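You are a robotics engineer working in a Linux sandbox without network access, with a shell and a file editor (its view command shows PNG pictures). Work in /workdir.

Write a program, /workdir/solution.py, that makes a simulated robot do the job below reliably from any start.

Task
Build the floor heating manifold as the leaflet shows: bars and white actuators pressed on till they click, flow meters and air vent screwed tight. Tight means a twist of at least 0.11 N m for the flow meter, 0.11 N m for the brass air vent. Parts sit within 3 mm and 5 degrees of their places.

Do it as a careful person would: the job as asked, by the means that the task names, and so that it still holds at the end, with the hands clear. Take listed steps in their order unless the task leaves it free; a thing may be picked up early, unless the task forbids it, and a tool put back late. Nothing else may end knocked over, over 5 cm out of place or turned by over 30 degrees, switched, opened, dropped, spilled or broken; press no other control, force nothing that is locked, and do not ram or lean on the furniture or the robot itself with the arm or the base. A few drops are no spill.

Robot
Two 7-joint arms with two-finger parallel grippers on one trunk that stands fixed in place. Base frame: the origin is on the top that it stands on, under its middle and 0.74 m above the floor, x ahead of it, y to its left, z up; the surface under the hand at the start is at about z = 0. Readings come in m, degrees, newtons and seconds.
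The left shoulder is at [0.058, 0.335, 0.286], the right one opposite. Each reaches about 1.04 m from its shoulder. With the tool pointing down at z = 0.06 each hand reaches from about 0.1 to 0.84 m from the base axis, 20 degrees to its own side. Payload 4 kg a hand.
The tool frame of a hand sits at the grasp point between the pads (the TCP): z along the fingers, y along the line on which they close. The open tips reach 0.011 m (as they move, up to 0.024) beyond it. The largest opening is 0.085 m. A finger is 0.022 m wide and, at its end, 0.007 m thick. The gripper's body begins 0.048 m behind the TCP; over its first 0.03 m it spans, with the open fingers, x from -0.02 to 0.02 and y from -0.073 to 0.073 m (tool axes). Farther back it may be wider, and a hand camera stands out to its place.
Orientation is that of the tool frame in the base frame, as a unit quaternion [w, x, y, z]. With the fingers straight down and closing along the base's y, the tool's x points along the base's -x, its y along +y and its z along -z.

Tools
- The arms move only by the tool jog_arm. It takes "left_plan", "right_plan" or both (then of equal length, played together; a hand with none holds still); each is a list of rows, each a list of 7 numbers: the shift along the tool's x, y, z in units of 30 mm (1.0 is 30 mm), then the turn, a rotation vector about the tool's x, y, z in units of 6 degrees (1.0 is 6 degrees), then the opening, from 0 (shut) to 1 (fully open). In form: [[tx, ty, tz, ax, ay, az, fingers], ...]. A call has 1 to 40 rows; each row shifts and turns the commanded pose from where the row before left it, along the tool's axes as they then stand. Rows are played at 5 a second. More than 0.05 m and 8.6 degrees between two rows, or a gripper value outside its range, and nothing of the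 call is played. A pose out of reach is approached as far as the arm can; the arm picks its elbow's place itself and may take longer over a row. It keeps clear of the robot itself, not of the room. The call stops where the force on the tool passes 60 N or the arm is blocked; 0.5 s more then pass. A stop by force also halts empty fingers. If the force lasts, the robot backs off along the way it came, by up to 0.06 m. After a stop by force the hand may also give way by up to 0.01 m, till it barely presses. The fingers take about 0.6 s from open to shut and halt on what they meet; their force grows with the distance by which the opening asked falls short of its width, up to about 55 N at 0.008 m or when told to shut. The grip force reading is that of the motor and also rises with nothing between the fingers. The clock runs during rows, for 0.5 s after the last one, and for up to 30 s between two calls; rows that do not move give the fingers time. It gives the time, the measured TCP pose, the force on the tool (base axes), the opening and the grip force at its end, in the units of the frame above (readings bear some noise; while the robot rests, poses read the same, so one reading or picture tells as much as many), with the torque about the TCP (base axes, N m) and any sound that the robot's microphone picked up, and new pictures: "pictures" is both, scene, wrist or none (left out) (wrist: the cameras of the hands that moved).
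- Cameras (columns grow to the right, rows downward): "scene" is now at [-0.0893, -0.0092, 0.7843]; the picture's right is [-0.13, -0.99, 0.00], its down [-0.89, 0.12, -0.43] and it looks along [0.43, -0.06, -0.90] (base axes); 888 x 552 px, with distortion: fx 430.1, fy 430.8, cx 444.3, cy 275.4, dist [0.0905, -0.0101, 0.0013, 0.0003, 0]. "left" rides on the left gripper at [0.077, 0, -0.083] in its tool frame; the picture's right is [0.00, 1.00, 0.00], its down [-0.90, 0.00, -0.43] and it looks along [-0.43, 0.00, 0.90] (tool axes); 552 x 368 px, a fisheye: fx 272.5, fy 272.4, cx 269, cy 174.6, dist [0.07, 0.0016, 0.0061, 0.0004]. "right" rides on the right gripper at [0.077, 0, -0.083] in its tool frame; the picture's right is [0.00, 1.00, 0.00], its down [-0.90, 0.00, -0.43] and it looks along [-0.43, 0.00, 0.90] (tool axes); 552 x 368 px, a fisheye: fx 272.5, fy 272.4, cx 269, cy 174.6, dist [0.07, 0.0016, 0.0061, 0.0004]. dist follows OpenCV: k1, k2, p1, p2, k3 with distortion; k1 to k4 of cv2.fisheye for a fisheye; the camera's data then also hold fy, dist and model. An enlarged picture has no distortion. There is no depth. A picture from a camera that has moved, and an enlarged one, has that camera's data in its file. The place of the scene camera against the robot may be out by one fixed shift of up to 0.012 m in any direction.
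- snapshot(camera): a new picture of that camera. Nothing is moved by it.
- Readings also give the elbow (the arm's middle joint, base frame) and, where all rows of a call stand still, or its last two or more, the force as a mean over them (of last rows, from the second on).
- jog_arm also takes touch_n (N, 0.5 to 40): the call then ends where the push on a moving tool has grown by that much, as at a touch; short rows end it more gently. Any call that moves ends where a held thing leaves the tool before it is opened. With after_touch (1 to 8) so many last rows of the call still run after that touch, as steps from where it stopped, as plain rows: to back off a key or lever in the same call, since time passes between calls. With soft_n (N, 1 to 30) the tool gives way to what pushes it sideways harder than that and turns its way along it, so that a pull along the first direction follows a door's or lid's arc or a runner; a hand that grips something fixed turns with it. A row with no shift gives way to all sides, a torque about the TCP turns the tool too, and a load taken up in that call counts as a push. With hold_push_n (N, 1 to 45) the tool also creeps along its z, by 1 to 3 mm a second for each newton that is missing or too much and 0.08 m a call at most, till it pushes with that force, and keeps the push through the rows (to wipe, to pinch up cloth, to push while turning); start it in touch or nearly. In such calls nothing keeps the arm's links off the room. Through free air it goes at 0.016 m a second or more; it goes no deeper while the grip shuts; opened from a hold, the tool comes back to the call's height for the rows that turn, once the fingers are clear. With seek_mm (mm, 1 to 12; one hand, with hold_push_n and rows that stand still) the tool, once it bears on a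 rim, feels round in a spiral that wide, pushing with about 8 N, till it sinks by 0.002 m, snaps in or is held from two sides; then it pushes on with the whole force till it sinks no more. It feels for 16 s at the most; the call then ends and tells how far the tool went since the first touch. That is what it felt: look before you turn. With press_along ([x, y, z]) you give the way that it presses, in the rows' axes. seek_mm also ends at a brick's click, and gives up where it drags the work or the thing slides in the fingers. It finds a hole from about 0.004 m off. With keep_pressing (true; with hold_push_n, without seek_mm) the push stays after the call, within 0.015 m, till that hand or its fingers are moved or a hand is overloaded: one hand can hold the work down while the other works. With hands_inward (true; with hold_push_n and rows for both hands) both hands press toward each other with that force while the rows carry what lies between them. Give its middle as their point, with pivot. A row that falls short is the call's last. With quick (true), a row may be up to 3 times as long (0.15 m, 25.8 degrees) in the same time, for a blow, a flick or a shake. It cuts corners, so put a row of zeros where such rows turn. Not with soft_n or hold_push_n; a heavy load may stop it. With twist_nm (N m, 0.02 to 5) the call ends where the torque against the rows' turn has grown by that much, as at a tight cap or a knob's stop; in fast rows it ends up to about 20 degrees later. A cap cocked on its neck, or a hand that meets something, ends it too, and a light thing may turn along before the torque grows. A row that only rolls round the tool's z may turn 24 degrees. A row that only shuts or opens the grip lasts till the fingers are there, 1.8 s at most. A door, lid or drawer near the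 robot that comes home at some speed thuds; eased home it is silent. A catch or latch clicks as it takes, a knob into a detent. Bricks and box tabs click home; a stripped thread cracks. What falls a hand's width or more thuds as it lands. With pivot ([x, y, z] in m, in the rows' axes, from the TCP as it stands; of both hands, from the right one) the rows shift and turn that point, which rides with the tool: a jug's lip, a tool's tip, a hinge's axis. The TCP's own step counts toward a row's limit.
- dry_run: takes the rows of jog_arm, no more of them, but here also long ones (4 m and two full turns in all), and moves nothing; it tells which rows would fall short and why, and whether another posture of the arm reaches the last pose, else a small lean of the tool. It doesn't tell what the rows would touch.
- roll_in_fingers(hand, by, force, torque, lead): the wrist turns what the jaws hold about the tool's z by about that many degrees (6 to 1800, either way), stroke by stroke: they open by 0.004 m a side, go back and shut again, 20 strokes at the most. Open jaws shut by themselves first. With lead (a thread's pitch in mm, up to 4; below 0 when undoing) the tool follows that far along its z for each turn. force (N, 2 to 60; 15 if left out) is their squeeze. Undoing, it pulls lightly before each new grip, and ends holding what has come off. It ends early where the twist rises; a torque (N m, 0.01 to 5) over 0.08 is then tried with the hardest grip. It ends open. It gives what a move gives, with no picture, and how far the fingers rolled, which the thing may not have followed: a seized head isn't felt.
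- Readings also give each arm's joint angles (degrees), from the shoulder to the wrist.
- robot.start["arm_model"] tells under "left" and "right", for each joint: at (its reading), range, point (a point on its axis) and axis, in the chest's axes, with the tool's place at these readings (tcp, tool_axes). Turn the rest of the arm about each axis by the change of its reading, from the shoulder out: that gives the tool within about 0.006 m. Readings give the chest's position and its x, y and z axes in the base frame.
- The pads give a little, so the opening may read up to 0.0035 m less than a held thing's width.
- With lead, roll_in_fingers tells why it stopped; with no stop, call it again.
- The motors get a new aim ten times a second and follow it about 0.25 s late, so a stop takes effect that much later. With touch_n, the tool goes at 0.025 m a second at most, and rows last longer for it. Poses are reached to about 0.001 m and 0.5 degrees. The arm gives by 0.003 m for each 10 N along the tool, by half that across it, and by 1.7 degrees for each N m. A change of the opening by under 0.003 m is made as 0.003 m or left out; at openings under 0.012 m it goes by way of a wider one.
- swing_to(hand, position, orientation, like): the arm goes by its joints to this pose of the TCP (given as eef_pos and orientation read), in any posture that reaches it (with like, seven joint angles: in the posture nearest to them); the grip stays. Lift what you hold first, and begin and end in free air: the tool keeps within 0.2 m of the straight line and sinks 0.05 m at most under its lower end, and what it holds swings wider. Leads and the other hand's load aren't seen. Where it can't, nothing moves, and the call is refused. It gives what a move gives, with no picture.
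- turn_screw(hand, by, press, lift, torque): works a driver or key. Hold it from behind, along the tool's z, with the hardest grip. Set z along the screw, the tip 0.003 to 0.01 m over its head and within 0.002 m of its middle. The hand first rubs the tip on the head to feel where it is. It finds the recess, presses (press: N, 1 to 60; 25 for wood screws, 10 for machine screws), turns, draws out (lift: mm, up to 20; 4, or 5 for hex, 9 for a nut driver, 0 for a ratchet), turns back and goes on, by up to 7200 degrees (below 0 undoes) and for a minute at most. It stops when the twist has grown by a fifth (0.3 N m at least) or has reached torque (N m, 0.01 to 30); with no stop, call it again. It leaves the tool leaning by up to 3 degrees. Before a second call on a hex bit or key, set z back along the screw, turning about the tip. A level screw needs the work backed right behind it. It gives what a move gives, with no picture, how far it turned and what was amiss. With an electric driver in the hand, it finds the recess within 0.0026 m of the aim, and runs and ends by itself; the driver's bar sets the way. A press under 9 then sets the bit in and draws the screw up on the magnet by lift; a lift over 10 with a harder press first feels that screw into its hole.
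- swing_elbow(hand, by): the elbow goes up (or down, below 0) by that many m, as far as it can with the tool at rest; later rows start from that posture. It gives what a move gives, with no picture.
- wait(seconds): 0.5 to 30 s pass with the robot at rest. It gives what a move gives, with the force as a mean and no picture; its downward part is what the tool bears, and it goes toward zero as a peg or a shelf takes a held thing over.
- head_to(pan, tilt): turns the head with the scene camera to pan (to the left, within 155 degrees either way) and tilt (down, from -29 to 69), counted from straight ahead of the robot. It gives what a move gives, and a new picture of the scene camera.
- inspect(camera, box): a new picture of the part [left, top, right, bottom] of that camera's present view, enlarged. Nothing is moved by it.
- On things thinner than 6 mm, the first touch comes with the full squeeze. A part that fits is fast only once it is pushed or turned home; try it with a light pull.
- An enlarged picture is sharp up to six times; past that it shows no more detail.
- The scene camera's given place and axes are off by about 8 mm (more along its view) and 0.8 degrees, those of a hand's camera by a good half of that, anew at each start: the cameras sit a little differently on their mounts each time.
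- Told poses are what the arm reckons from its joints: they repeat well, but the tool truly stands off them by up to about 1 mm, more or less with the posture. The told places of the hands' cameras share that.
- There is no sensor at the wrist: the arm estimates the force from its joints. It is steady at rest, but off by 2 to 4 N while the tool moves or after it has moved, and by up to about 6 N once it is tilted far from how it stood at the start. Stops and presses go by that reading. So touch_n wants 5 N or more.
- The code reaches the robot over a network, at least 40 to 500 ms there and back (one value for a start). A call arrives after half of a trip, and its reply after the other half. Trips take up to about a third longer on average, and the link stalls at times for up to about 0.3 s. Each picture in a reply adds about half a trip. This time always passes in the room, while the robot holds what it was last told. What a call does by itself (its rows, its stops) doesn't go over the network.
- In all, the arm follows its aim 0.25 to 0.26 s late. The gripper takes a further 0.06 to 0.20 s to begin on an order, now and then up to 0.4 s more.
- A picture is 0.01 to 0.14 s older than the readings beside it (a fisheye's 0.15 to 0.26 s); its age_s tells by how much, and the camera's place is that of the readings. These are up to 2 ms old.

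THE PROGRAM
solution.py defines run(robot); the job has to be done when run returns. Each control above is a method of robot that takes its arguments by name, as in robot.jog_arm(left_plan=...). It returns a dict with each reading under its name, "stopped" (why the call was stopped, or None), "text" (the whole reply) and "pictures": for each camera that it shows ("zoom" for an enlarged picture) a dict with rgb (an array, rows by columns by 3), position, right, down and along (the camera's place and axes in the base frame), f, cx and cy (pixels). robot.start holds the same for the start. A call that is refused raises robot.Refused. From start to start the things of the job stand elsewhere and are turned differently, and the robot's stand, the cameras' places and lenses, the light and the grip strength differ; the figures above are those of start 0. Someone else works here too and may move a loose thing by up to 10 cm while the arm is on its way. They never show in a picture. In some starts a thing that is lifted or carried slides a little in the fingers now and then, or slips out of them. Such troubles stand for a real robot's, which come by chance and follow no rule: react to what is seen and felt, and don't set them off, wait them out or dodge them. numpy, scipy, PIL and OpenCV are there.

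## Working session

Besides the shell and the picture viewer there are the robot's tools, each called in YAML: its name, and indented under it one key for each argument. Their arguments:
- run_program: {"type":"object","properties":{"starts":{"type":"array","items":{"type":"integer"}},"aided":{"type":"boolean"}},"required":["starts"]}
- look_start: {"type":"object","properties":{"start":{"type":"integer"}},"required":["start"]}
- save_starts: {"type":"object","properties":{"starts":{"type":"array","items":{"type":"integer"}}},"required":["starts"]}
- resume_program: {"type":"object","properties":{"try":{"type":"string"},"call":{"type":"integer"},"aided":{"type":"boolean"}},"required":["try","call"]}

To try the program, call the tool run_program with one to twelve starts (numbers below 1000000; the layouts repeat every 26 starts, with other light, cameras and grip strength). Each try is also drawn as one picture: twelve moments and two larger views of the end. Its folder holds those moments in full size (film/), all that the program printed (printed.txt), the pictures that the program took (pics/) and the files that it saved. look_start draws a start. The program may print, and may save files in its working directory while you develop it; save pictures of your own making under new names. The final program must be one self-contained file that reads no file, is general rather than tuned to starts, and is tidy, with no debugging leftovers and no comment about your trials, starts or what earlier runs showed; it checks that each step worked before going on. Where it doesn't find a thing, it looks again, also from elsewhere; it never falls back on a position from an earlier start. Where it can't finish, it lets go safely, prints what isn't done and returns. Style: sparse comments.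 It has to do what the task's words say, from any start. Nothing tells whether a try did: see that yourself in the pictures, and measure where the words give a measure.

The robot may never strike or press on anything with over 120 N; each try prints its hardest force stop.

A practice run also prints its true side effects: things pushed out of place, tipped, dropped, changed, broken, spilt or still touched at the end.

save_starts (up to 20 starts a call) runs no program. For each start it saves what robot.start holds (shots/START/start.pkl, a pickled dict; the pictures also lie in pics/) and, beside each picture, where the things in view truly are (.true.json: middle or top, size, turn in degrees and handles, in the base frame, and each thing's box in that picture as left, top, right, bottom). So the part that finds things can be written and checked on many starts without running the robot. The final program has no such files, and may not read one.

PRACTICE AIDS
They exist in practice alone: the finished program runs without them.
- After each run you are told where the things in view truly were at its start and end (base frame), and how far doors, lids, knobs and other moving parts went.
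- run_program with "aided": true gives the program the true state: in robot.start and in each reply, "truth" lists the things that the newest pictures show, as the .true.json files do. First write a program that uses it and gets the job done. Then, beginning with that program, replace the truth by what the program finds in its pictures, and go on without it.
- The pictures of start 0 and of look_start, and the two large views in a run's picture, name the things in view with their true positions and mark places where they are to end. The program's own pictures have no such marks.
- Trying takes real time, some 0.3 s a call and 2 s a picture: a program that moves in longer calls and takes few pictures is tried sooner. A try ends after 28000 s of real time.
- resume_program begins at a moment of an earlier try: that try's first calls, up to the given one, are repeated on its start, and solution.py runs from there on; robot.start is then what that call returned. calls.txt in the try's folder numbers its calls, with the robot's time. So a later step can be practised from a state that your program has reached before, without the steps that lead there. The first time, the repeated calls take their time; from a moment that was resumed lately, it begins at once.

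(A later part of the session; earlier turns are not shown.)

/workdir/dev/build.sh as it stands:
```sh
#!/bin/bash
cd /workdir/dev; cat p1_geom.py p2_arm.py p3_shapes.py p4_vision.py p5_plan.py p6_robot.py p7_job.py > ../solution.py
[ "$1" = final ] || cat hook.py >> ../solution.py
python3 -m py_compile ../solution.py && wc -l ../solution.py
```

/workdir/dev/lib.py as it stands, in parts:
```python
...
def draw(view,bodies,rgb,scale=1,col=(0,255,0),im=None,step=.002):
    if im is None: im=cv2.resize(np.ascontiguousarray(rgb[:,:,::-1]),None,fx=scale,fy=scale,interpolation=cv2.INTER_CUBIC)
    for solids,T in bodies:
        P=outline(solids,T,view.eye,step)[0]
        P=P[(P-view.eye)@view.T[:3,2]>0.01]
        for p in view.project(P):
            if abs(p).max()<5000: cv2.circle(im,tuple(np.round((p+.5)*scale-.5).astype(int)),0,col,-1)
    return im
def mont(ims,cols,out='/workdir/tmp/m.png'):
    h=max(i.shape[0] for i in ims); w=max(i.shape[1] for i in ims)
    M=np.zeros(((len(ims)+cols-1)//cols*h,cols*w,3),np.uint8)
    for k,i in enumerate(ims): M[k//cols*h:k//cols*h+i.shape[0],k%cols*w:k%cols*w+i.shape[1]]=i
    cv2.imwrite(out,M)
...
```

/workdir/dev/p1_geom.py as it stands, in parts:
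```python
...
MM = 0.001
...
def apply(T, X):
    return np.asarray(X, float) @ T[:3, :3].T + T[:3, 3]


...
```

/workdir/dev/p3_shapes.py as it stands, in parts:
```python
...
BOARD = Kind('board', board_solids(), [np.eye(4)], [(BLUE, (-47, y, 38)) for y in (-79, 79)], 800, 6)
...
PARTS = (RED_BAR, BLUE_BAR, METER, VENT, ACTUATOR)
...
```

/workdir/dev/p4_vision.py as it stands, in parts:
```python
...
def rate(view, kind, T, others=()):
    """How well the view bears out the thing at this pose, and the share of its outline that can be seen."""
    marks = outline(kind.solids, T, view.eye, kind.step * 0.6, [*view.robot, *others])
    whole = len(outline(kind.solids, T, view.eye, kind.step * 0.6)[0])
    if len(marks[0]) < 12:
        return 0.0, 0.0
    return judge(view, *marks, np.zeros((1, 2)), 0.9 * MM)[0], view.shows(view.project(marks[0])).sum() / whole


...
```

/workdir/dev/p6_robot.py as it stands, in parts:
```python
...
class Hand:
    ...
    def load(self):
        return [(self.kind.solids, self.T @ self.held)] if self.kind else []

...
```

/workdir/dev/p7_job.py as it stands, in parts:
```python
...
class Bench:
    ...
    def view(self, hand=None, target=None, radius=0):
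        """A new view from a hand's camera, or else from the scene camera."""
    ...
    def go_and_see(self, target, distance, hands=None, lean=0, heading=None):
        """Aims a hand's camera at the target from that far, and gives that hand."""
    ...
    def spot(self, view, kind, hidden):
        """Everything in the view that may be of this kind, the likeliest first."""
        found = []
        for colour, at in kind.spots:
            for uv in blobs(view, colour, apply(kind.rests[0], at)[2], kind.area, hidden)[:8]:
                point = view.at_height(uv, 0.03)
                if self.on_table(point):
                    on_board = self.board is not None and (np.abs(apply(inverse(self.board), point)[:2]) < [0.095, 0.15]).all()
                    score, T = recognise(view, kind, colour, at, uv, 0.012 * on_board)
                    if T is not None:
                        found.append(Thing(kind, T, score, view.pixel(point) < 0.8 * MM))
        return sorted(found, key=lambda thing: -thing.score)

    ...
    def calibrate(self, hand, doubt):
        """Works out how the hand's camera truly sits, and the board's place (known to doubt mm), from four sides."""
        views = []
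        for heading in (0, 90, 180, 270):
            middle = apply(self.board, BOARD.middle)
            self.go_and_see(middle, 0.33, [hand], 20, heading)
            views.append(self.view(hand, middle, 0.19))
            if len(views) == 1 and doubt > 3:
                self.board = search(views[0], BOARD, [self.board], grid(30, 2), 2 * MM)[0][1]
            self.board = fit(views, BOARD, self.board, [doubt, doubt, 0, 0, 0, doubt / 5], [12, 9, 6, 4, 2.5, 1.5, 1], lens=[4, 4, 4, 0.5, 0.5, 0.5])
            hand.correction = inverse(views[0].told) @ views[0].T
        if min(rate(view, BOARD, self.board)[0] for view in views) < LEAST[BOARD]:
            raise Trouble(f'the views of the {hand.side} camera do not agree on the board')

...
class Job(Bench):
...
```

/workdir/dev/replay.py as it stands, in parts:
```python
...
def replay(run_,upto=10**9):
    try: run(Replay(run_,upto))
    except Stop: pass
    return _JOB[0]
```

View /workdir/tmp/m.png

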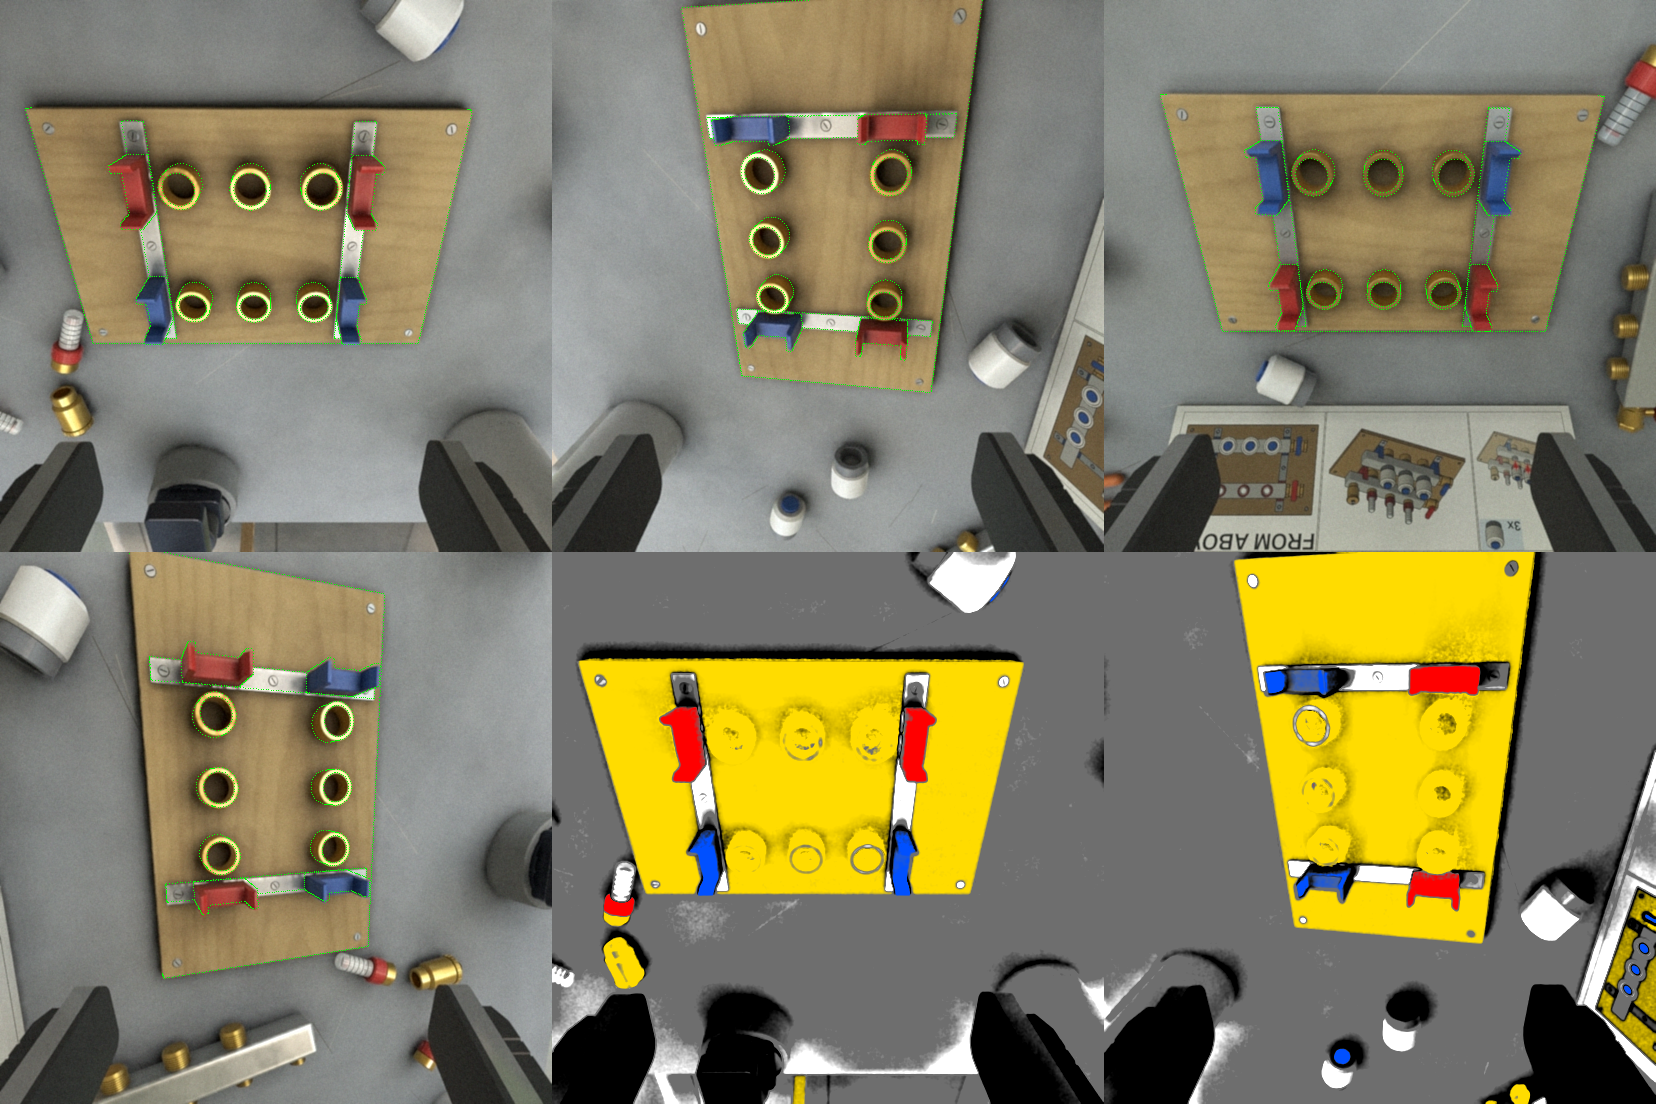

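```bash
cd /workdir && python3 - <<'E'
s=open('dev/p4_vision.py').read()
s=s.replace("np.zeros((1, 2)), 0.9 * MM)[0]","np.zeros((1, 2)), 1.6 * MM)[0]")
open('dev/p4_vision.py','w').write(s)
s=open('dev/p7_job.py').read()
s=s.replace("on_board = self.board is not None and (np","on_board = kind in PARTS and (np")
s=s.replace('''        for heading in (0, 90, 180, 270):
            middle = apply(self.board, BOARD.middle)
            self.go_and_see(middle, 0.33, [hand], 20, heading)
            views.append(self.view(hand, middle, 0.19))''','''        for heading, distance in ((0, 0.33), (90, 0.21), (180, 0.21), (-90, 0.33)):
            middle = apply(self.board, BOARD.middle)
            self.go_and_see(middle, distance, [hand], 20, heading)
            views.append(self.view(hand, middle, 0.56 * distance))''')
open('dev/p7_job.py','w').write(s)
E
dev/build.sh
```

```text
1610 ../solution.py
```

run_program:
  starts: [2]
  aided: true

```text
start 2: the program ran to its end; ended at 1434 s after 440 calls; force stops 0; side effects: none; picture: runs/014_start2/film.png
truly, at the start (base frame, m): red manifold bar middle [0.385, 0.169, 0.018], turned -171.0 degrees; blue manifold bar middle [0.442, -0.503, 0.018], turned 55.0 degrees; flow meter middle [0.303, 0.374, 0.012], turned -8.0 degrees; valve actuator middle [0.443, -0.173, 0.02], turned -32.0 degrees; flow meter middle [0.105, 0.203, 0.012], turned -134.0 degrees; valve actuator middle [0.313, -0.34, 0.02], turned 87.0 degrees; flow meter middle [0.203, 0.096, 0.012], turned -21.0 degrees; valve actuator middle [0.234, -0.433, 0.02], turned -104.0 degrees; brass air vent middle [0.115, 0.116, 0.015], turned 7.0 degrees; manifold leaflet middle [0.587, -0.088, 0.133], turned -90.0 degrees
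truly, at the end (base frame, m): red manifold bar middle [0.342, -0.071, 0.052], turned -90.0 degrees; blue manifold bar middle [0.442, -0.503, 0.018], turned 55.0 degrees; flow meter middle [0.303, 0.374, 0.012], turned -8.0 degrees; valve actuator middle [0.443, -0.173, 0.02], turned -32.0 degrees; flow meter middle [0.105, 0.203, 0.012], turned -134.0 degrees; valve actuator middle [0.313, -0.34, 0.02], turned 87.0 degrees; flow meter middle [0.203, 0.096, 0.012], turned -21.0 degrees; valve actuator middle [0.234, -0.433, 0.02], turned -104.0 degrees; brass air vent middle [0.115, 0.116, 0.015], turned 7.0 degrees
] z [-1.5 -1.5 -9.8] q [ -15.   34.    0.   62.   10.   90. -120.] cost 0.76 n 733
  [413] 1350s cpu 6.7 observe 
        blue bar 0.65  [ 445.4 -502.7   17.1] err [ 3.3  0.4 -1. ] tilt 80.0/80
  [416] 1368s cpu 0.0 travel right [ 299.1 -531.3  419.4] z [  0.1  -0.  -10. ] q [-31.  -1.   9.  86.  -0.  94.  40.] cost 0.00 n 1
  [417] 1371s cpu 0.0 travel left [390.2 204.1 274.5] z [ 3.7  2.8 -8.8] q [ 42.   4.  -3. 116.  33.  60. -59.] cost 1.11 n 490
  [418] 1371s cpu 2.4 observe 
        flow meter 0.70  [305.8 377.1  11.6] err [ 2.8  3.1 -0.4] tilt 97.5/98
  [419] 1377s cpu 0.0 travel left [300.9 309.1 419.6] z [  0.  -0. -10.] q [  7. -10.   2.  95.   0.  95.  -5.] cost 0.00 n 1
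  [421] 1383s cpu 0.0 travel right [ -57.4 -606.5  303.2] z [ 2.1  0.  -9.8] q [-119.    4.    5.  104.  -10.   79.  126.] cost 0.51 n 528
  [422] 1383s cpu 0.3 observe 
  [424] 1390s cpu 0.0 travel right [ 299.2 -530.8  419.3] z [  0.  -0. -10.] q [-58.   0. -17.  86.   0.  94.  40.] cost 0.00 n 1
  [430] 1404s cpu 0.2 travel left [-41.4 434.6 303.1] z [ 1.5 -1.5 -9.8] q [-70. -22.  43. 120.  10.  87. 154.] cost 2.03 n 161
  [431] 1404s cpu 0.1 observe 
  [437] 1419s cpu 0.2 travel left [300.7 309.5 420.1] z [  0.  -0. -10.] q [  4. -10.  -1.  94.  -0.  95.  -4.] cost 0.00 n 1
  [438] 1421s cpu 0.0 travel right [ 298.9 -531.2  419.3] z [  0.  -0. -10.] q [-58.   0. -17.  86.  -0.  94.  40.] cost 0.00 n 1
  [439] 1421s cpu 10.1 observe 
        blue bar 0.61  [ 438.5 -501.7   17.1] err [-3.6  1.4 -1. ] tilt 80.0/80
        flow meter 0.76  [107.2 205.1  11.6] err [ 2.2  2.1 -0.4] tilt 97.5/98
        flow meter 0.74  [203.5  97.5  11.6] err [ 0.5  1.5 -0.4] tilt 97.5/98
        flow meter 0.69  [305.5 376.1  11.6] err [ 2.5  2.1 -0.4] tilt 97.5/98
        flow meter 0.52  [373.   44.3  23.6] err [170.  -51.7  11.6] tilt 97.5/98
        air vent 0.72  [116.5 117.2  14.9] err [ 1.5  1.2 -0.1] tilt 88.0/88
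        actuator 0.53  [ 232.4 -430.2   20. ] err [-1.6  2.8  0. ] tilt 90.0/90
        actuator 0.48  [ 443.7 -173.4   20. ] err [ 0.7 -0.4  0. ] tilt 90.0/90
        actuator 0.46  [ 311.9 -340.5   20. ] err [-1.1 -0.5  0. ] tilt 90.0/90
  [439] build FAILED no red bar is to be found
red bar: no red bar is to be found
  [440] 1434s cpu 0.0 travel right [ 298.9 -531.2  419.3] z [  0.  -0. -10.] q [-58.   0. -17.  86.  -0.  94.  40.] cost 0.00 n 1
Not fitted: red bar, blue bar, flow meter, flow meter, flow meter, air vent, actuator, actuator, actuator
calls 440 cpu 505 wall 1611
```

```bash
cd /workdir; grep -v travel runs/014_start2/printed.txt | cut -c1-220 | head -230
```

```text
  [9] 20s cpu 5.4 survey_room edge 0.5180000000000002 board [306.1 -88.5   0. ] leaflet [ 510.7 -101.6    0.9]
  [21] 55s cpu 2.4 calibrate left [ 4.3 -3.7  7.3] [3.4 0.5 7. ]/10 board [294.8 -74.8   0. ] -0.61
  [31] 78s cpu 2.2 calibrate right [-2.4  0.5 -4.2] [-7.2 -3.6  3.4]/10 board [295.8 -73.9   0. ] -0.46
  [34] 86s cpu 9.3 observe 
        red bar 0.83  [389.  169.8  17.1] err [ 4.   0.7 -1. ] tilt 80.0/80
        blue bar 0.61  [ 438.4 -501.6   17.1] err [-3.7  1.4 -1. ] tilt 80.0/80
        flow meter 0.77  [107.6 204.9  11.6] err [ 2.6  1.9 -0.4] tilt 97.5/98
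        flow meter 0.73  [203.4  97.6  11.6] err [ 0.4  1.6 -0.4] tilt 97.5/98
        flow meter 0.70  [305.8 376.3  11.6] err [ 2.8  2.3 -0.4] tilt 97.5/98
        air vent 0.75  [115.9 117.1  14.9] err [ 0.9  1.1 -0.1] tilt 88.0/88
        actuator 0.54  [ 232.2 -430.2   20. ] err [-1.8  2.8  0. ] tilt 90.0/90
        actuator 0.49  [ 443.6 -173.4   20. ] err [ 0.6 -0.4  0. ] tilt 90.0/90
        actuator 0.47  [ 311.8 -340.3   20. ] err [-1.2 -0.3  0. ] tilt 90.0/90
  [34] 86s cpu 21.1 set_up scene [ -6.9   5.3 -13.2] [-0.2 -0.5  0.7]
  [36] 100s cpu 4.9 observe 
        red bar 0.90 close [384.4 169.9  17.1] err [-0.6  0.8 -1. ] tilt 80.0/80
  [42] 112s cpu 0.2 approach red bar err [-1.1  0.6 -1. ] tilt 80.0/80 F [ 1.3 -0.4  2.8]
  [46] 119s cpu 1.2 pick left w 30.1 p [-25.   -0.   13.2] axis [-57.3   0.   -0. ]
  [47] 119s cpu 0.4 check_held left w 30.1 p [-26.2  -0.2  13.2] axis [-57.3  -0.4  -1.1] score 0.71 err [-0.5  0.2 -0.1] tilt 80.0/80
  [51] 132s cpu 0.4 check_held left w 30.1 p [-23.8   0.2  12.2] axis [-57.3  -0.5  -0.7] score 0.66 err [-0.8  0.9 -0. ] tilt 29.9/30
  [56] 138s cpu 0.5 check_held left w 30.1 p [-24.3   0.2  12.7] axis [-57.3  -0.5  -0.3] score 0.64 err [-1.4  0.4 -0.2] tilt 29.7/30
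  [63] 153s cpu 5.7 hand_over right w 30.1 p [-28.  -0.   8.] axis [57.3 -0.   0. ] at [392.4 185.3 138.9]
  [64] 153s cpu 0.4 check_held right w 30.1 p [-25.5  -0.    6.8] axis [57.2  0.1  2.9] score 0.82 err [ 1.  -0.1  0.8] tilt 30.0/30
  [68] 163s cpu 0.4 check_held right w 30.1 p [-25.5  -1.2   6.3] axis [57.2 -0.1  3.3] score 0.91 err [ 1.6 -0.4  1.4] tilt 0.6/2
  [68] 163s cpu 0.1 refit_board [ 1.2 -0.2  0.2]
  [70] 164s cpu 0.3 check_held right w 30.1 p [-25.6  -1.1   6.4] axis [57.2  0.   3.6] score 0.89 err [1.5 0.4 1.8] tilt 0.7/3
  [70] 164s cpu 0.1 refit_board [ 0.2 -0.6  0.1]
  [72] 165s cpu 0.3 check_held right w 30.1 p [-23.2  -1.2   6.6] axis [57.3  0.4  0.9] score 0.96 err [ 2.4 -2.   1.2] tilt 3.0/3
  [72] 165s cpu 0.1 refit_board [ 1.  -0.5 -0.3]
  [74] 167s cpu 0.3 check_held right w 30.1 p [-25.5  -1.4   6.6] axis [57.2  0.1  3.7] score 0.90 err [ 1.7 -0.   2.1] tilt 3.2/0
  [74] 167s cpu 0.1 refit_board [ 1.  -1.2 -0.1]
      [76] jog_arm stopped in row 5 (right hand): the force on the tool changed by as much as was asked; the commanded pose now lies on the row's line, as far along as the tool got
  [76] 170s cpu 2.0 set_on right over seat [0.3 0.3 1.8] F [ 0.  -0.8 -3.8] q [  42.   32.    2.  119.    3.   31. -133.]
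      [77] jog_arm heard: snap
  [77] 173s cpu 0.0 press z 50.9
  [79] build FAILED the right hand did not get through: out of reach
red bar: the right hand did not get through: out of reach
  [83] 187s cpu 10.5 observe 
        blue bar 0.61  [ 438.5 -501.6   17.1] err [-3.6  1.5 -1. ] tilt 80.0/80
        flow meter 0.77  [107.4 204.8  11.6] err [ 2.4  1.8 -0.4] tilt 97.5/98
        flow meter 0.74  [203.3  97.7  11.6] err [ 0.3  1.7 -0.4] tilt 97.5/98
        flow meter 0.71  [305.7 376.3  11.6] err [ 2.7  2.3 -0.4] tilt 97.5/98
        flow meter 0.52  [373.   44.5  23.6] err [170.  -51.5  11.6] tilt 97.5/98
        air vent 0.75  [115.8 117.2  14.9] err [ 0.8  1.2 -0.1] tilt 88.0/88
        actuator 0.55  [ 232.3 -430.3   20. ] err [-1.7  2.7  0. ] tilt 90.0/90
        actuator 0.48  [ 443.6 -173.4   20. ] err [ 0.6 -0.4  0. ] tilt 90.0/90
        actuator 0.46  [ 311.9 -340.3   20. ] err [-1.1 -0.3  0. ] tilt 90.0/90
  [84] 187s cpu 10.5 observe 
        blue bar 0.60  [ 438.5 -501.6   17.1] err [-3.6  1.5 -1. ] tilt 80.0/80
        flow meter 0.76  [107.2 205.   11.6] err [ 2.2  2.  -0.4] tilt 97.5/98
        flow meter 0.72  [203.2  97.7  11.6] err [ 0.2  1.7 -0.4] tilt 97.5/98
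        flow meter 0.70  [305.8 376.3  11.6] err [ 2.8  2.3 -0.4] tilt 97.5/98
        flow meter 0.51  [373.3  44.5  23.6] err [170.3 -51.5  11.6] tilt 97.5/98
        air vent 0.74  [116.4 117.2  14.9] err [ 1.4  1.2 -0.1] tilt 88.0/88
        actuator 0.53  [ 232.3 -430.3   20. ] err [-1.7  2.7  0. ] tilt 90.0/90
        actuator 0.48  [ 443.6 -173.4   20. ] err [ 0.6 -0.4  0. ] tilt 90.0/90
        actuator 0.47  [ 311.8 -340.4   20. ] err [-1.2 -0.4  0. ] tilt 90.0/90
  [87] 215s cpu 1.6 observe 
        actuator 0.46  [ 238.3 -430.5   20. ] err [4.3 2.5 0. ] tilt 90.0/90
  [91] 226s cpu 5.9 observe 
  [95] 242s cpu 1.6 observe 
        actuator 0.44  [ 235.1 -433.7   20. ] err [ 1.1 -0.7  0. ] tilt 90.0/90
  [100] 256s cpu 6.7 observe 
        flow meter 0.76  [105.6 202.7  11.6] err [ 0.6 -0.3 -0.4] tilt 97.5/98
        flow meter 0.71  [201.2  94.2  11.6] err [-1.8 -1.8 -0.4] tilt 97.5/98
        air vent 0.78  [113.9 115.1  14.9] err [-1.1 -0.9 -0.1] tilt 88.0/88
  [105] 277s cpu 9.4 observe 
  [108] 293s cpu 5.6 observe 
        blue bar 0.67  [ 441.8 -502.1   17.1] err [-0.3  1.  -1. ] tilt 80.0/80
  [111] 304s cpu 2.9 observe 
        flow meter 0.70  [306.7 379.1  11.6] err [ 3.7  5.1 -0.4] tilt 97.5/98
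  [115] 315s cpu 2.1 observe 
  [125] 339s cpu 0.2 observe 
  [132] 353s cpu 10.4 observe 
        blue bar 0.60  [ 438.5 -501.6   17.1] err [-3.6  1.5 -1. ] tilt 80.0/80
        flow meter 0.76  [107.1 205.1  11.6] err [ 2.1  2.1 -0.4] tilt 97.5/98
        flow meter 0.74  [203.3  97.6  11.6] err [ 0.3  1.6 -0.4] tilt 97.5/98
        flow meter 0.70  [305.7 376.3  11.6] err [ 2.7  2.3 -0.4] tilt 97.5/98
        flow meter 0.52  [373.   44.3  23.6] err [170.  -51.7  11.6] tilt 97.5/98
        air vent 0.74  [116.4 117.2  14.9] err [ 1.4  1.2 -0.1] tilt 88.0/88
        actuator 0.54  [ 232.4 -430.2   20. ] err [-1.6  2.8  0. ] tilt 90.0/90
        actuator 0.49  [ 443.7 -173.5   20. ] err [ 0.7 -0.5  0. ] tilt 90.0/90
        actuator 0.46  [ 311.8 -340.4   20. ] err [-1.2 -0.4  0. ] tilt 90.0/90
        actuator 0.30  [-75.8 -15.9  20. ] err [-388.8  324.1    0. ] tilt 90.0/90
  [132] build FAILED no red bar is to be found
red bar: no red bar is to be found
  [133] 353s cpu 10.4 observe 
        blue bar 0.61  [ 438.5 -501.7   17.1] err [-3.7  1.4 -1. ] tilt 80.0/80
        flow meter 0.76  [107.4 205.   11.6] err [ 2.4  2.  -0.4] tilt 97.5/98
        flow meter 0.72  [203.1  97.6  11.6] err [ 0.1  1.6 -0.4] tilt 97.5/98
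        flow meter 0.68  [305.6 376.2  11.6] err [ 2.6  2.2 -0.4] tilt 97.5/98
        flow meter 0.51  [373.3  44.4  23.6] err [170.3 -51.6  11.6] tilt 97.5/98
        air vent 0.74  [116.  117.2  14.9] err [ 1.   1.2 -0.1] tilt 88.0/88
        actuator 0.54  [ 232.3 -430.2   20. ] err [-1.7  2.8  0. ] tilt 90.0/90
        actuator 0.49  [ 443.6 -173.4   20. ] err [ 0.6 -0.4  0. ] tilt 90.0/90
        actuator 0.46  [ 311.9 -340.4   20. ] err [-1.1 -0.4  0. ] tilt 90.0/90
        actuator 0.30  [-75.8 -15.9  20. ] err [-388.8  324.1    0. ] tilt 90.0/90
  [134] 353s cpu 10.2 observe 
        blue bar 0.61  [ 438.5 -501.7   17.1] err [-3.6  1.4 -1. ] tilt 80.0/80
        flow meter 0.76  [107.2 204.9  11.6] err [ 2.2  1.9 -0.4] tilt 97.5/98
        flow meter 0.73  [203.3  97.6  11.6] err [ 0.3  1.6 -0.4] tilt 97.5/98
        flow meter 0.69  [305.6 376.3  11.6] err [ 2.6  2.3 -0.4] tilt 97.5/98
        flow meter 0.52  [373.1  44.8  23.6] err [170.1 -51.2  11.6] tilt 97.5/98
        air vent 0.72  [116.5 117.2  14.9] err [ 1.5  1.2 -0.1] tilt 88.0/88
        actuator 0.53  [ 232.3 -430.3   20. ] err [-1.7  2.7  0. ] tilt 90.0/90
        actuator 0.48  [ 443.6 -173.4   20. ] err [ 0.6 -0.4  0. ] tilt 90.0/90
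        actuator 0.46  [ 311.8 -340.4   20. ] err [-1.2 -0.4  0. ] tilt 90.0/90
        actuator 0.30  [-75.8 -15.9  20. ] err [-388.8  324.1    0. ] tilt 90.0/90
  [137] 392s cpu 1.6 observe 
  [142] 410s cpu 5.2 observe 
        flow meter 0.74  [300.2 372.5  11.6] err [-2.8 -1.5 -0.4] tilt 97.5/98
  [146] 427s cpu 1.8 observe 
  [150] 438s cpu 6.6 observe 
        flow meter 0.73  [105.9 202.1  11.6] err [ 0.9 -0.9 -0.4] tilt 97.5/98
        flow meter 0.71  [201.4  94.   11.6] err [-1.6 -2.  -0.4] tilt 97.5/98
        air vent 0.75  [114.7 114.5  14.9] err [-0.3 -1.5 -0.1] tilt 88.0/88
  [155] 459s cpu 9.8 observe 
        actuator 0.27  [ 343.8 -180.    32. ] err [-99.2  -7.   12. ] tilt 90.0/90
        actuator 0.37  [ 440.7 -185.8   26. ] err [ -2.3 -12.8   6. ] tilt 0.0/90
  [158] 476s cpu 5.1 observe 
        blue bar 0.70  [ 442.4 -502.4   17.1] err [ 0.3  0.7 -1. ] tilt 80.0/80
  [161] 486s cpu 3.6 observe 
        flow meter 0.68  [310.3 373.9  11.6] err [ 7.3 -0.1 -0.4] tilt 97.5/98
  [165] 501s cpu 0.5 observe 
  [169] 512s cpu 1.8 observe 
        flow meter 0.57  [112.7 201.8  11.6] err [ 7.7 -1.2 -0.4] tilt 97.5/98
  [171] 517s cpu 10.0 observe 
        blue bar 0.61  [ 438.4 -501.6   17.1] err [-3.8  1.4 -1. ] tilt 80.0/80
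        flow meter 0.76  [107.3 204.8  11.6] err [ 2.3  1.8 -0.4] tilt 97.5/98
        flow meter 0.72  [203.1  97.7  11.6] err [ 0.1  1.7 -0.4] tilt 97.5/98
        flow meter 0.70  [305.7 376.4  11.6] err [ 2.7  2.4 -0.4] tilt 97.5/98
        flow meter 0.51  [373.   44.3  23.6] err [170.  -51.7  11.6] tilt 97.5/98
        air vent 0.72  [116.8 117.3  14.9] err [ 1.8  1.3 -0.1] tilt 88.0/88
        actuator 0.53  [ 232.2 -430.2   20. ] err [-1.8  2.8  0. ] tilt 90.0/90
        actuator 0.49  [ 443.7 -173.4   20. ] err [ 0.7 -0.4  0. ] tilt 90.0/90
        actuator 0.47  [ 311.9 -340.2   20. ] err [-1.1 -0.2  0. ] tilt 90.0/90
  [171] build FAILED no red bar is to be found
red bar: no red bar is to be found
  [172] 517s cpu 9.4 observe 
        blue bar 0.61  [ 438.5 -501.6   17.1] err [-3.6  1.5 -1. ] tilt 80.0/80
        flow meter 0.76  [107.1 205.   11.6] err [ 2.1  2.  -0.4] tilt 97.5/98
        flow meter 0.72  [203.1  97.7  11.6] err [ 0.1  1.7 -0.4] tilt 97.5/98
        flow meter 0.68  [305.5 376.3  11.6] err [ 2.5  2.3 -0.4] tilt 97.5/98
        flow meter 0.51  [373.   45.2  23.6] err [170.  -50.8  11.6] tilt 97.5/98
        air vent 0.72  [116.5 117.2  14.9] err [ 1.5  1.2 -0.1] tilt 88.0/88
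        actuator 0.54  [ 232.3 -430.2   20. ] err [-1.7  2.8  0. ] tilt 90.0/90
        actuator 0.48  [ 443.7 -173.4   20. ] err [ 0.7 -0.4  0. ] tilt 90.0/90
        actuator 0.46  [ 311.9 -340.5   20. ] err [-1.1 -0.5  0. ] tilt 90.0/90
  [173] 517s cpu 8.6 observe 
        blue bar 0.61  [ 438.5 -501.6   17.1] err [-3.6  1.5 -1. ] tilt 80.0/80
        flow meter 0.76  [107.4 204.8  11.6] err [ 2.4  1.8 -0.4] tilt 97.5/98
        flow meter 0.72  [203.1  97.7  11.6] err [ 0.1  1.7 -0.4] tilt 97.5/98
        flow meter 0.69  [305.6 376.3  11.6] err [ 2.6  2.3 -0.4] tilt 97.5/98
        flow meter 0.52  [373.1  44.6  23.6] err [170.1 -51.4  11.6] tilt 97.5/98
        air vent 0.73  [117.  117.2  14.9] err [ 2.   1.2 -0.1] tilt 88.0/88
        actuator 0.54  [ 232.3 -430.2   20. ] err [-1.7  2.8  0. ] tilt 90.0/90
        actuator 0.48  [ 443.7 -173.5   20. ] err [ 0.7 -0.5  0. ] tilt 90.0/90
        actuator 0.46  [ 311.8 -340.4   20. ] err [-1.2 -0.4  0. ] tilt 90.0/90
  [175] 548s cpu 5.2 observe 
        actuator 0.44  [ 237.3 -430.7   20. ] err [3.3 2.3 0. ] tilt 90.0/90
  [179] 563s cpu 4.4 observe 
        flow meter 0.71  [299.7 374.   11.6] err [-3.3 -0.  -0.4] tilt 97.5/98
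  [184] 580s cpu 3.8 observe 
        actuator 0.49  [ 235.6 -434.    20. ] err [ 1.6 -1.   0. ] tilt 90.0/90
  [192] 600s cpu 4.5 observe 
        flow meter 0.73  [106.1 203.5  11.6] err [ 1.1  0.5 -0.4] tilt 97.5/98
        air vent 0.78  [114.2 115.6  14.9] err [-0.8 -0.4 -0.1] tilt 88.0/88
  [200] 619s cpu 2.6 observe 
        actuator 0.58  [ 310.9 -342.1   20. ] err [-2.1 -2.1  0. ] tilt 90.0/90
        actuator 0.49  [ 443.2 -174.6   20. ] err [ 0.2 -1.6  0. ] tilt 90.0/90
  [202] 625s cpu 3.6 observe 
        blue bar 0.65  [ 441.8 -503.5   17.1] err [-0.3 -0.4 -1. ] tilt 80.0/80
  [205] 636s cpu 5.8 observe 
        flow meter 0.63  [304.7 372.7  11.6] err [ 1.7 -1.3 -0.4] tilt 97.5/98
  [209] 654s cpu 0.4 observe 
  [219] 678s cpu 0.2 observe 
  [227] 694s cpu 9.0 observe 
        blue bar 0.61  [ 438.5 -501.6   17.1] err [-3.6  1.4 -1. ] tilt 80.0/80
        flow meter 0.76  [107.1 205.1  11.6] err [ 2.1  2.1 -0.4] tilt 97.5/98
        flow meter 0.74  [203.6  97.5  11.6] err [ 0.6  1.5 -0.4] tilt 97.5/98
        flow meter 0.69  [305.7 376.3  11.6] err [ 2.7  2.3 -0.4] tilt 97.5/98
        flow meter 0.52  [373.   44.4  23.6] err [170.  -51.6  11.6] tilt 97.5/98
        air vent 0.74  [116.2 117.2  14.9] err [ 1.2  1.2 -0.1] tilt 88.0/88
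        actuator 0.53  [ 232.4 -430.3   20. ] err [-1.6  2.7  0. ] tilt 90.0/90
        actuator 0.48  [ 443.6 -173.4   20. ] err [ 0.6 -0.4  0. ] tilt 90.0/90
        actuator 0.46  [ 311.9 -340.5   20. ] err [-1.1 -0.5  0. ] tilt 90.0/90
  [227] build FAILED no red bar is to be found
red bar: no red bar is to be found
  [229] 704s cpu 9.7 observe 
        blue bar 0.61  [ 438.5 -501.8   17.1] err [-3.6  1.3 -1. ] tilt 80.0/80
        flow meter 0.76  [107.3 204.9  11.6] err [ 2.3  1.9 -0.4] tilt 97.5/98
        flow meter 0.71  [203.1  97.7  11.6] err [ 0.1  1.7 -0.4] tilt 97.5/98
        flow meter 0.69  [305.6 376.3  11.6] err [ 2.6  2.3 -0.4] tilt 97.5/98
        flow meter 0.51  [373.1  44.3  23.6] err [170.1 -51.7  11.6] tilt 97.5/98
        air vent 0.75  [115.9 117.2  14.9] err [ 0.9  1.2 -0.1] tilt 88.0/88
        actuator 0.53  [ 232.3 -430.3   20. ] err [-1.7  2.7  0. ] tilt 90.0/90
        actuator 0.48  [ 443.6 -173.4   20. ] err [ 0.6 -0.4  0. ] tilt 90.0/90
        actuator 0.46  [ 311.9 -340.5   20. ] err [-1.1 -0.5  0. ] tilt 90.0/90
  [231] 716s cpu 10.1 observe 
        blue bar 0.60  [ 438.5 -501.7   17.1] err [-3.6  1.4 -1. ] tilt 80.0/80
        flow meter 0.76  [107.1 205.1  11.6] err [ 2.1  2.1 -0.4] tilt 97.5/98
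        flow meter 0.73  [203.3  97.6  11.6] err [ 0.3  1.6 -0.4] tilt 97.5/98
        flow meter 0.70  [305.7 376.3  11.6] err [ 2.7  2.3 -0.4] tilt 97.5/98
        flow meter 0.51  [373.2  44.8  23.6] err [170.2 -51.2  11.6] tilt 97.5/98
        air vent 0.76  [115.9 117.1  14.9] err [ 0.9  1.1 -0.1] tilt 88.0/88
        actuator 0.53  [ 232.3 -430.2   20. ] err [-1.7  2.8  0. ] tilt 90.0/90
        actuator 0.48  [ 443.6 -173.4   20. ] err [ 0.6 -0.4  0. ] tilt 90.0/90
        actuator 0.46  [ 311.9 -340.4   20. ] err [-1.1 -0.4  0. ] tilt 90.0/90
  [233] 729s cpu 6.2 observe 
        actuator 0.46  [ 237.4 -430.5   20. ] err [3.4 2.5 0. ] tilt 90.0/90
  [236] 741s cpu 5.3 observe 
  [240] 756s cpu 3.2 observe 
        actuator 0.51  [ 235.4 -434.6   20. ] err [ 1.4 -1.6  0. ] tilt 90.0/90
  [245] 771s cpu 6.0 observe 
        flow meter 0.72  [106.2 202.2  11.6] err [ 1.2 -0.8 -0.4] tilt 97.5/98
        flow meter 0.71  [201.6  94.3  11.6] err [-1.4 -1.7 -0.4] tilt 97.5/98
        air vent 0.75  [114.7 114.2  14.9] err [-0.3 -1.8 -0.1] tilt 88.0/88
  [250] 790s cpu 3.7 observe 
        actuator 0.61  [ 440.6 -182.6   20. ] err [-2.4 -9.6  0. ] tilt 90.0/90
  [252] 797s cpu 1.8 observe 
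  [258] 815s cpu 1.6 observe 
  [264] 833s cpu 0.3 observe 
  [274] 855s cpu 0.2 observe 
  [282] 871s cpu 10.3 observe 
        blue bar 0.61  [ 438.5 -501.6   17.1] err [-3.6  1.5 -1. ] tilt 80.0/80
        flow meter 0.76  [107.2 205.   11.6] err [ 2.2  2.  -0.4] tilt 97.5/98
        flow meter 0.72  [203.1  97.6  11.6] err [ 0.1  1.6 -0.4] tilt 97.5/98
        flow meter 0.70  [305.7 376.3  11.6] err [ 2.7  2.3 -0.4] tilt 97.5/98
        flow meter 0.52  [373.   44.4  23.6] err [170.  -51.6  11.6] tilt 97.5/98
        air vent 0.71  [116.7 117.2  14.9] err [ 1.7  1.2 -0.1] tilt 88.0/88
```

```bash
cd /workdir && cat > tmp/rec.py <<'E'
import sys,pickle,glob,numpy as np
np.set_printoptions(suppress=True,precision=1,linewidth=200)
rec=pickle.load(open(glob.glob(f'/workdir/runs/{sys.argv[1]}*')[0]+'/rec.pkl','rb'))
for i in range(int(sys.argv[2]),int(sys.argv[3])+1):
    n,k,r=rec[i]
    h=k.get('hand') or k.get('camera') or ('left' if 'left_plan' in k else 'right')
    if isinstance(r,str) or h+'_eef_pos' not in r: print(i,n,h,r if isinstance(r,str) else '');continue
    rows=k.get(h+'_plan');d=np.sum(rows,0)[:6]*([30]*3+[6]*3) if rows else ''
    print(i,n,h,rows and len(rows),d,rows and round(rows[-1][6]*85,1),{a:b for a,b in k.items() if a in('touch_n','hold_push_n','by')},'->',r['time_s'],np.array(r[h+'_eef_pos'])*1000,'F',r[h+'_wrist_force'],r.get(h+'_mean force',''),'w',r[h+'_grip_width'],[l[:150] for l in r['text'].split('\n') if not l.startswith(('left_','right_','chest','head','time')) and 'joints allow' not in l])
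E
python3 tmp/rec.py 014 66 81
```

```text
66 swing_to right None  None {} -> 161.3 [342.6 -99.3 159.6] F [-1.1, 0.0, -7.4]  w 0.0301 []
67 jog_arm right 4 [-3.1  0.  60.4 -0.  -0.1  0.1] 0.0 {} -> 162.7 [342.3 -99.5  97.9] F [-1.1, 2.3, -5.1]  w 0.0301 []
68 inspect right 
69 jog_arm right 1 [ 0.2 -0.2 -1.   0.3  0.4  0.2] 0.0 {} -> 164.1 [343.  -99.8  99.5] F [-2.5, 0.3, -5.9]  w 0.0301 []
70 inspect right 
71 jog_arm right 1 [ 0.3  1.3  0.5 -0.3  0.4 -0.5] 0.0 {} -> 165.4 [342.  -99.7  98.6] F [-2.3, 0.6, -8.1]  w 0.0301 []
72 inspect right 
73 jog_arm right 1 [-1.7 -0.5  0.8  0.5 -3.1 -0.1] 0.0 {} -> 166.7 [342.2 -98.4  98.6] F [0.1, -0.7, -7.3]  w 0.0301 []
74 inspect right 
75 jog_arm right 4 [ 1.5  0.1 30.  -0.2  3.1  0.4] 0.0 {} -> 168.7 [ 342.4 -100.5   68.6] F [-1.6, 0.8, -5.1]  w 0.0301 []
76 jog_arm right 5 [-0.7  0.3 15.  -0.2  0.2  0.2] 0.0 {'touch_n': 8} -> 170.3 [ 342.4 -100.5   60.7] F [0.0, -0.8, -3.8]  w 0.0301 ["stopped in row 5 (right hand): the force on the tool changed by as much as was asked; the commanded pose now lies on the row's line, as far along as t"]
77 jog_arm right 10 [0 0 0 0 0 0] 0 {'hold_push_n': 45} -> 172.9 [ 342.3 -100.9   59. ] F [-5.5, -8.1, 41.2] [-4.65, -6.8, 33.35] w 0.0301 ['heard: snap']
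78 jog_arm right 1 [0. 0. 0. 0. 0. 0.] 40.1 {} -> 174.3 [ 342.3 -100.8   59. ] F [-0.1, -0.8, -1.3] [0.08, -0.67, -2.01] w 0.0403 []
79 jog_arm right 5 [  5.5  -0.4 -89.8   0.    0.    0. ] 40.1 {} -> 175.9 [ 341.8 -100.8  130.1] F [-0.4, 1.2, -2.4]  w 0.0403 []
80 swing_to right None  None {} -> 179.7 [ 425.1 -248.   223. ] F [-0.4, 0.3, -3.8]  w 0.0403 []
81 swing_to right None  None {} -> 183.3 [ 407.1 -413.6  322. ] F [-1.6, -0.1, -2.5]  w 0.0403 []
```

```bash
cd /workdir && python3 - <<'E' 2>&1 | tail -3
exec(open('/workdir/dev/replay.py').read())
ims=[]
f=Job.check_held
def g(s,h,more=()):
    v=f(s,h,more)
    for w in (v,*more): ims.append(draw(w,[*h.load()],w.picture))
    return v
Job.check_held=g
j=replay('014',74)
mont([ims[k] for k in (0,3,4,5,6,7)],3)
E
```

```text
  [74] 167s cpu 0.3 check_held right w 30.1 p [-25.5  -1.4   6.6] axis [57.2  0.1  3.7] score 0.90 err [ 1.7 -0.   2.1] tilt 3.2/0
  [74] 167s cpu 0.1 refit_board [ 1.  -1.2 -0.1]
calls 74 cpu 36 wall 36
```

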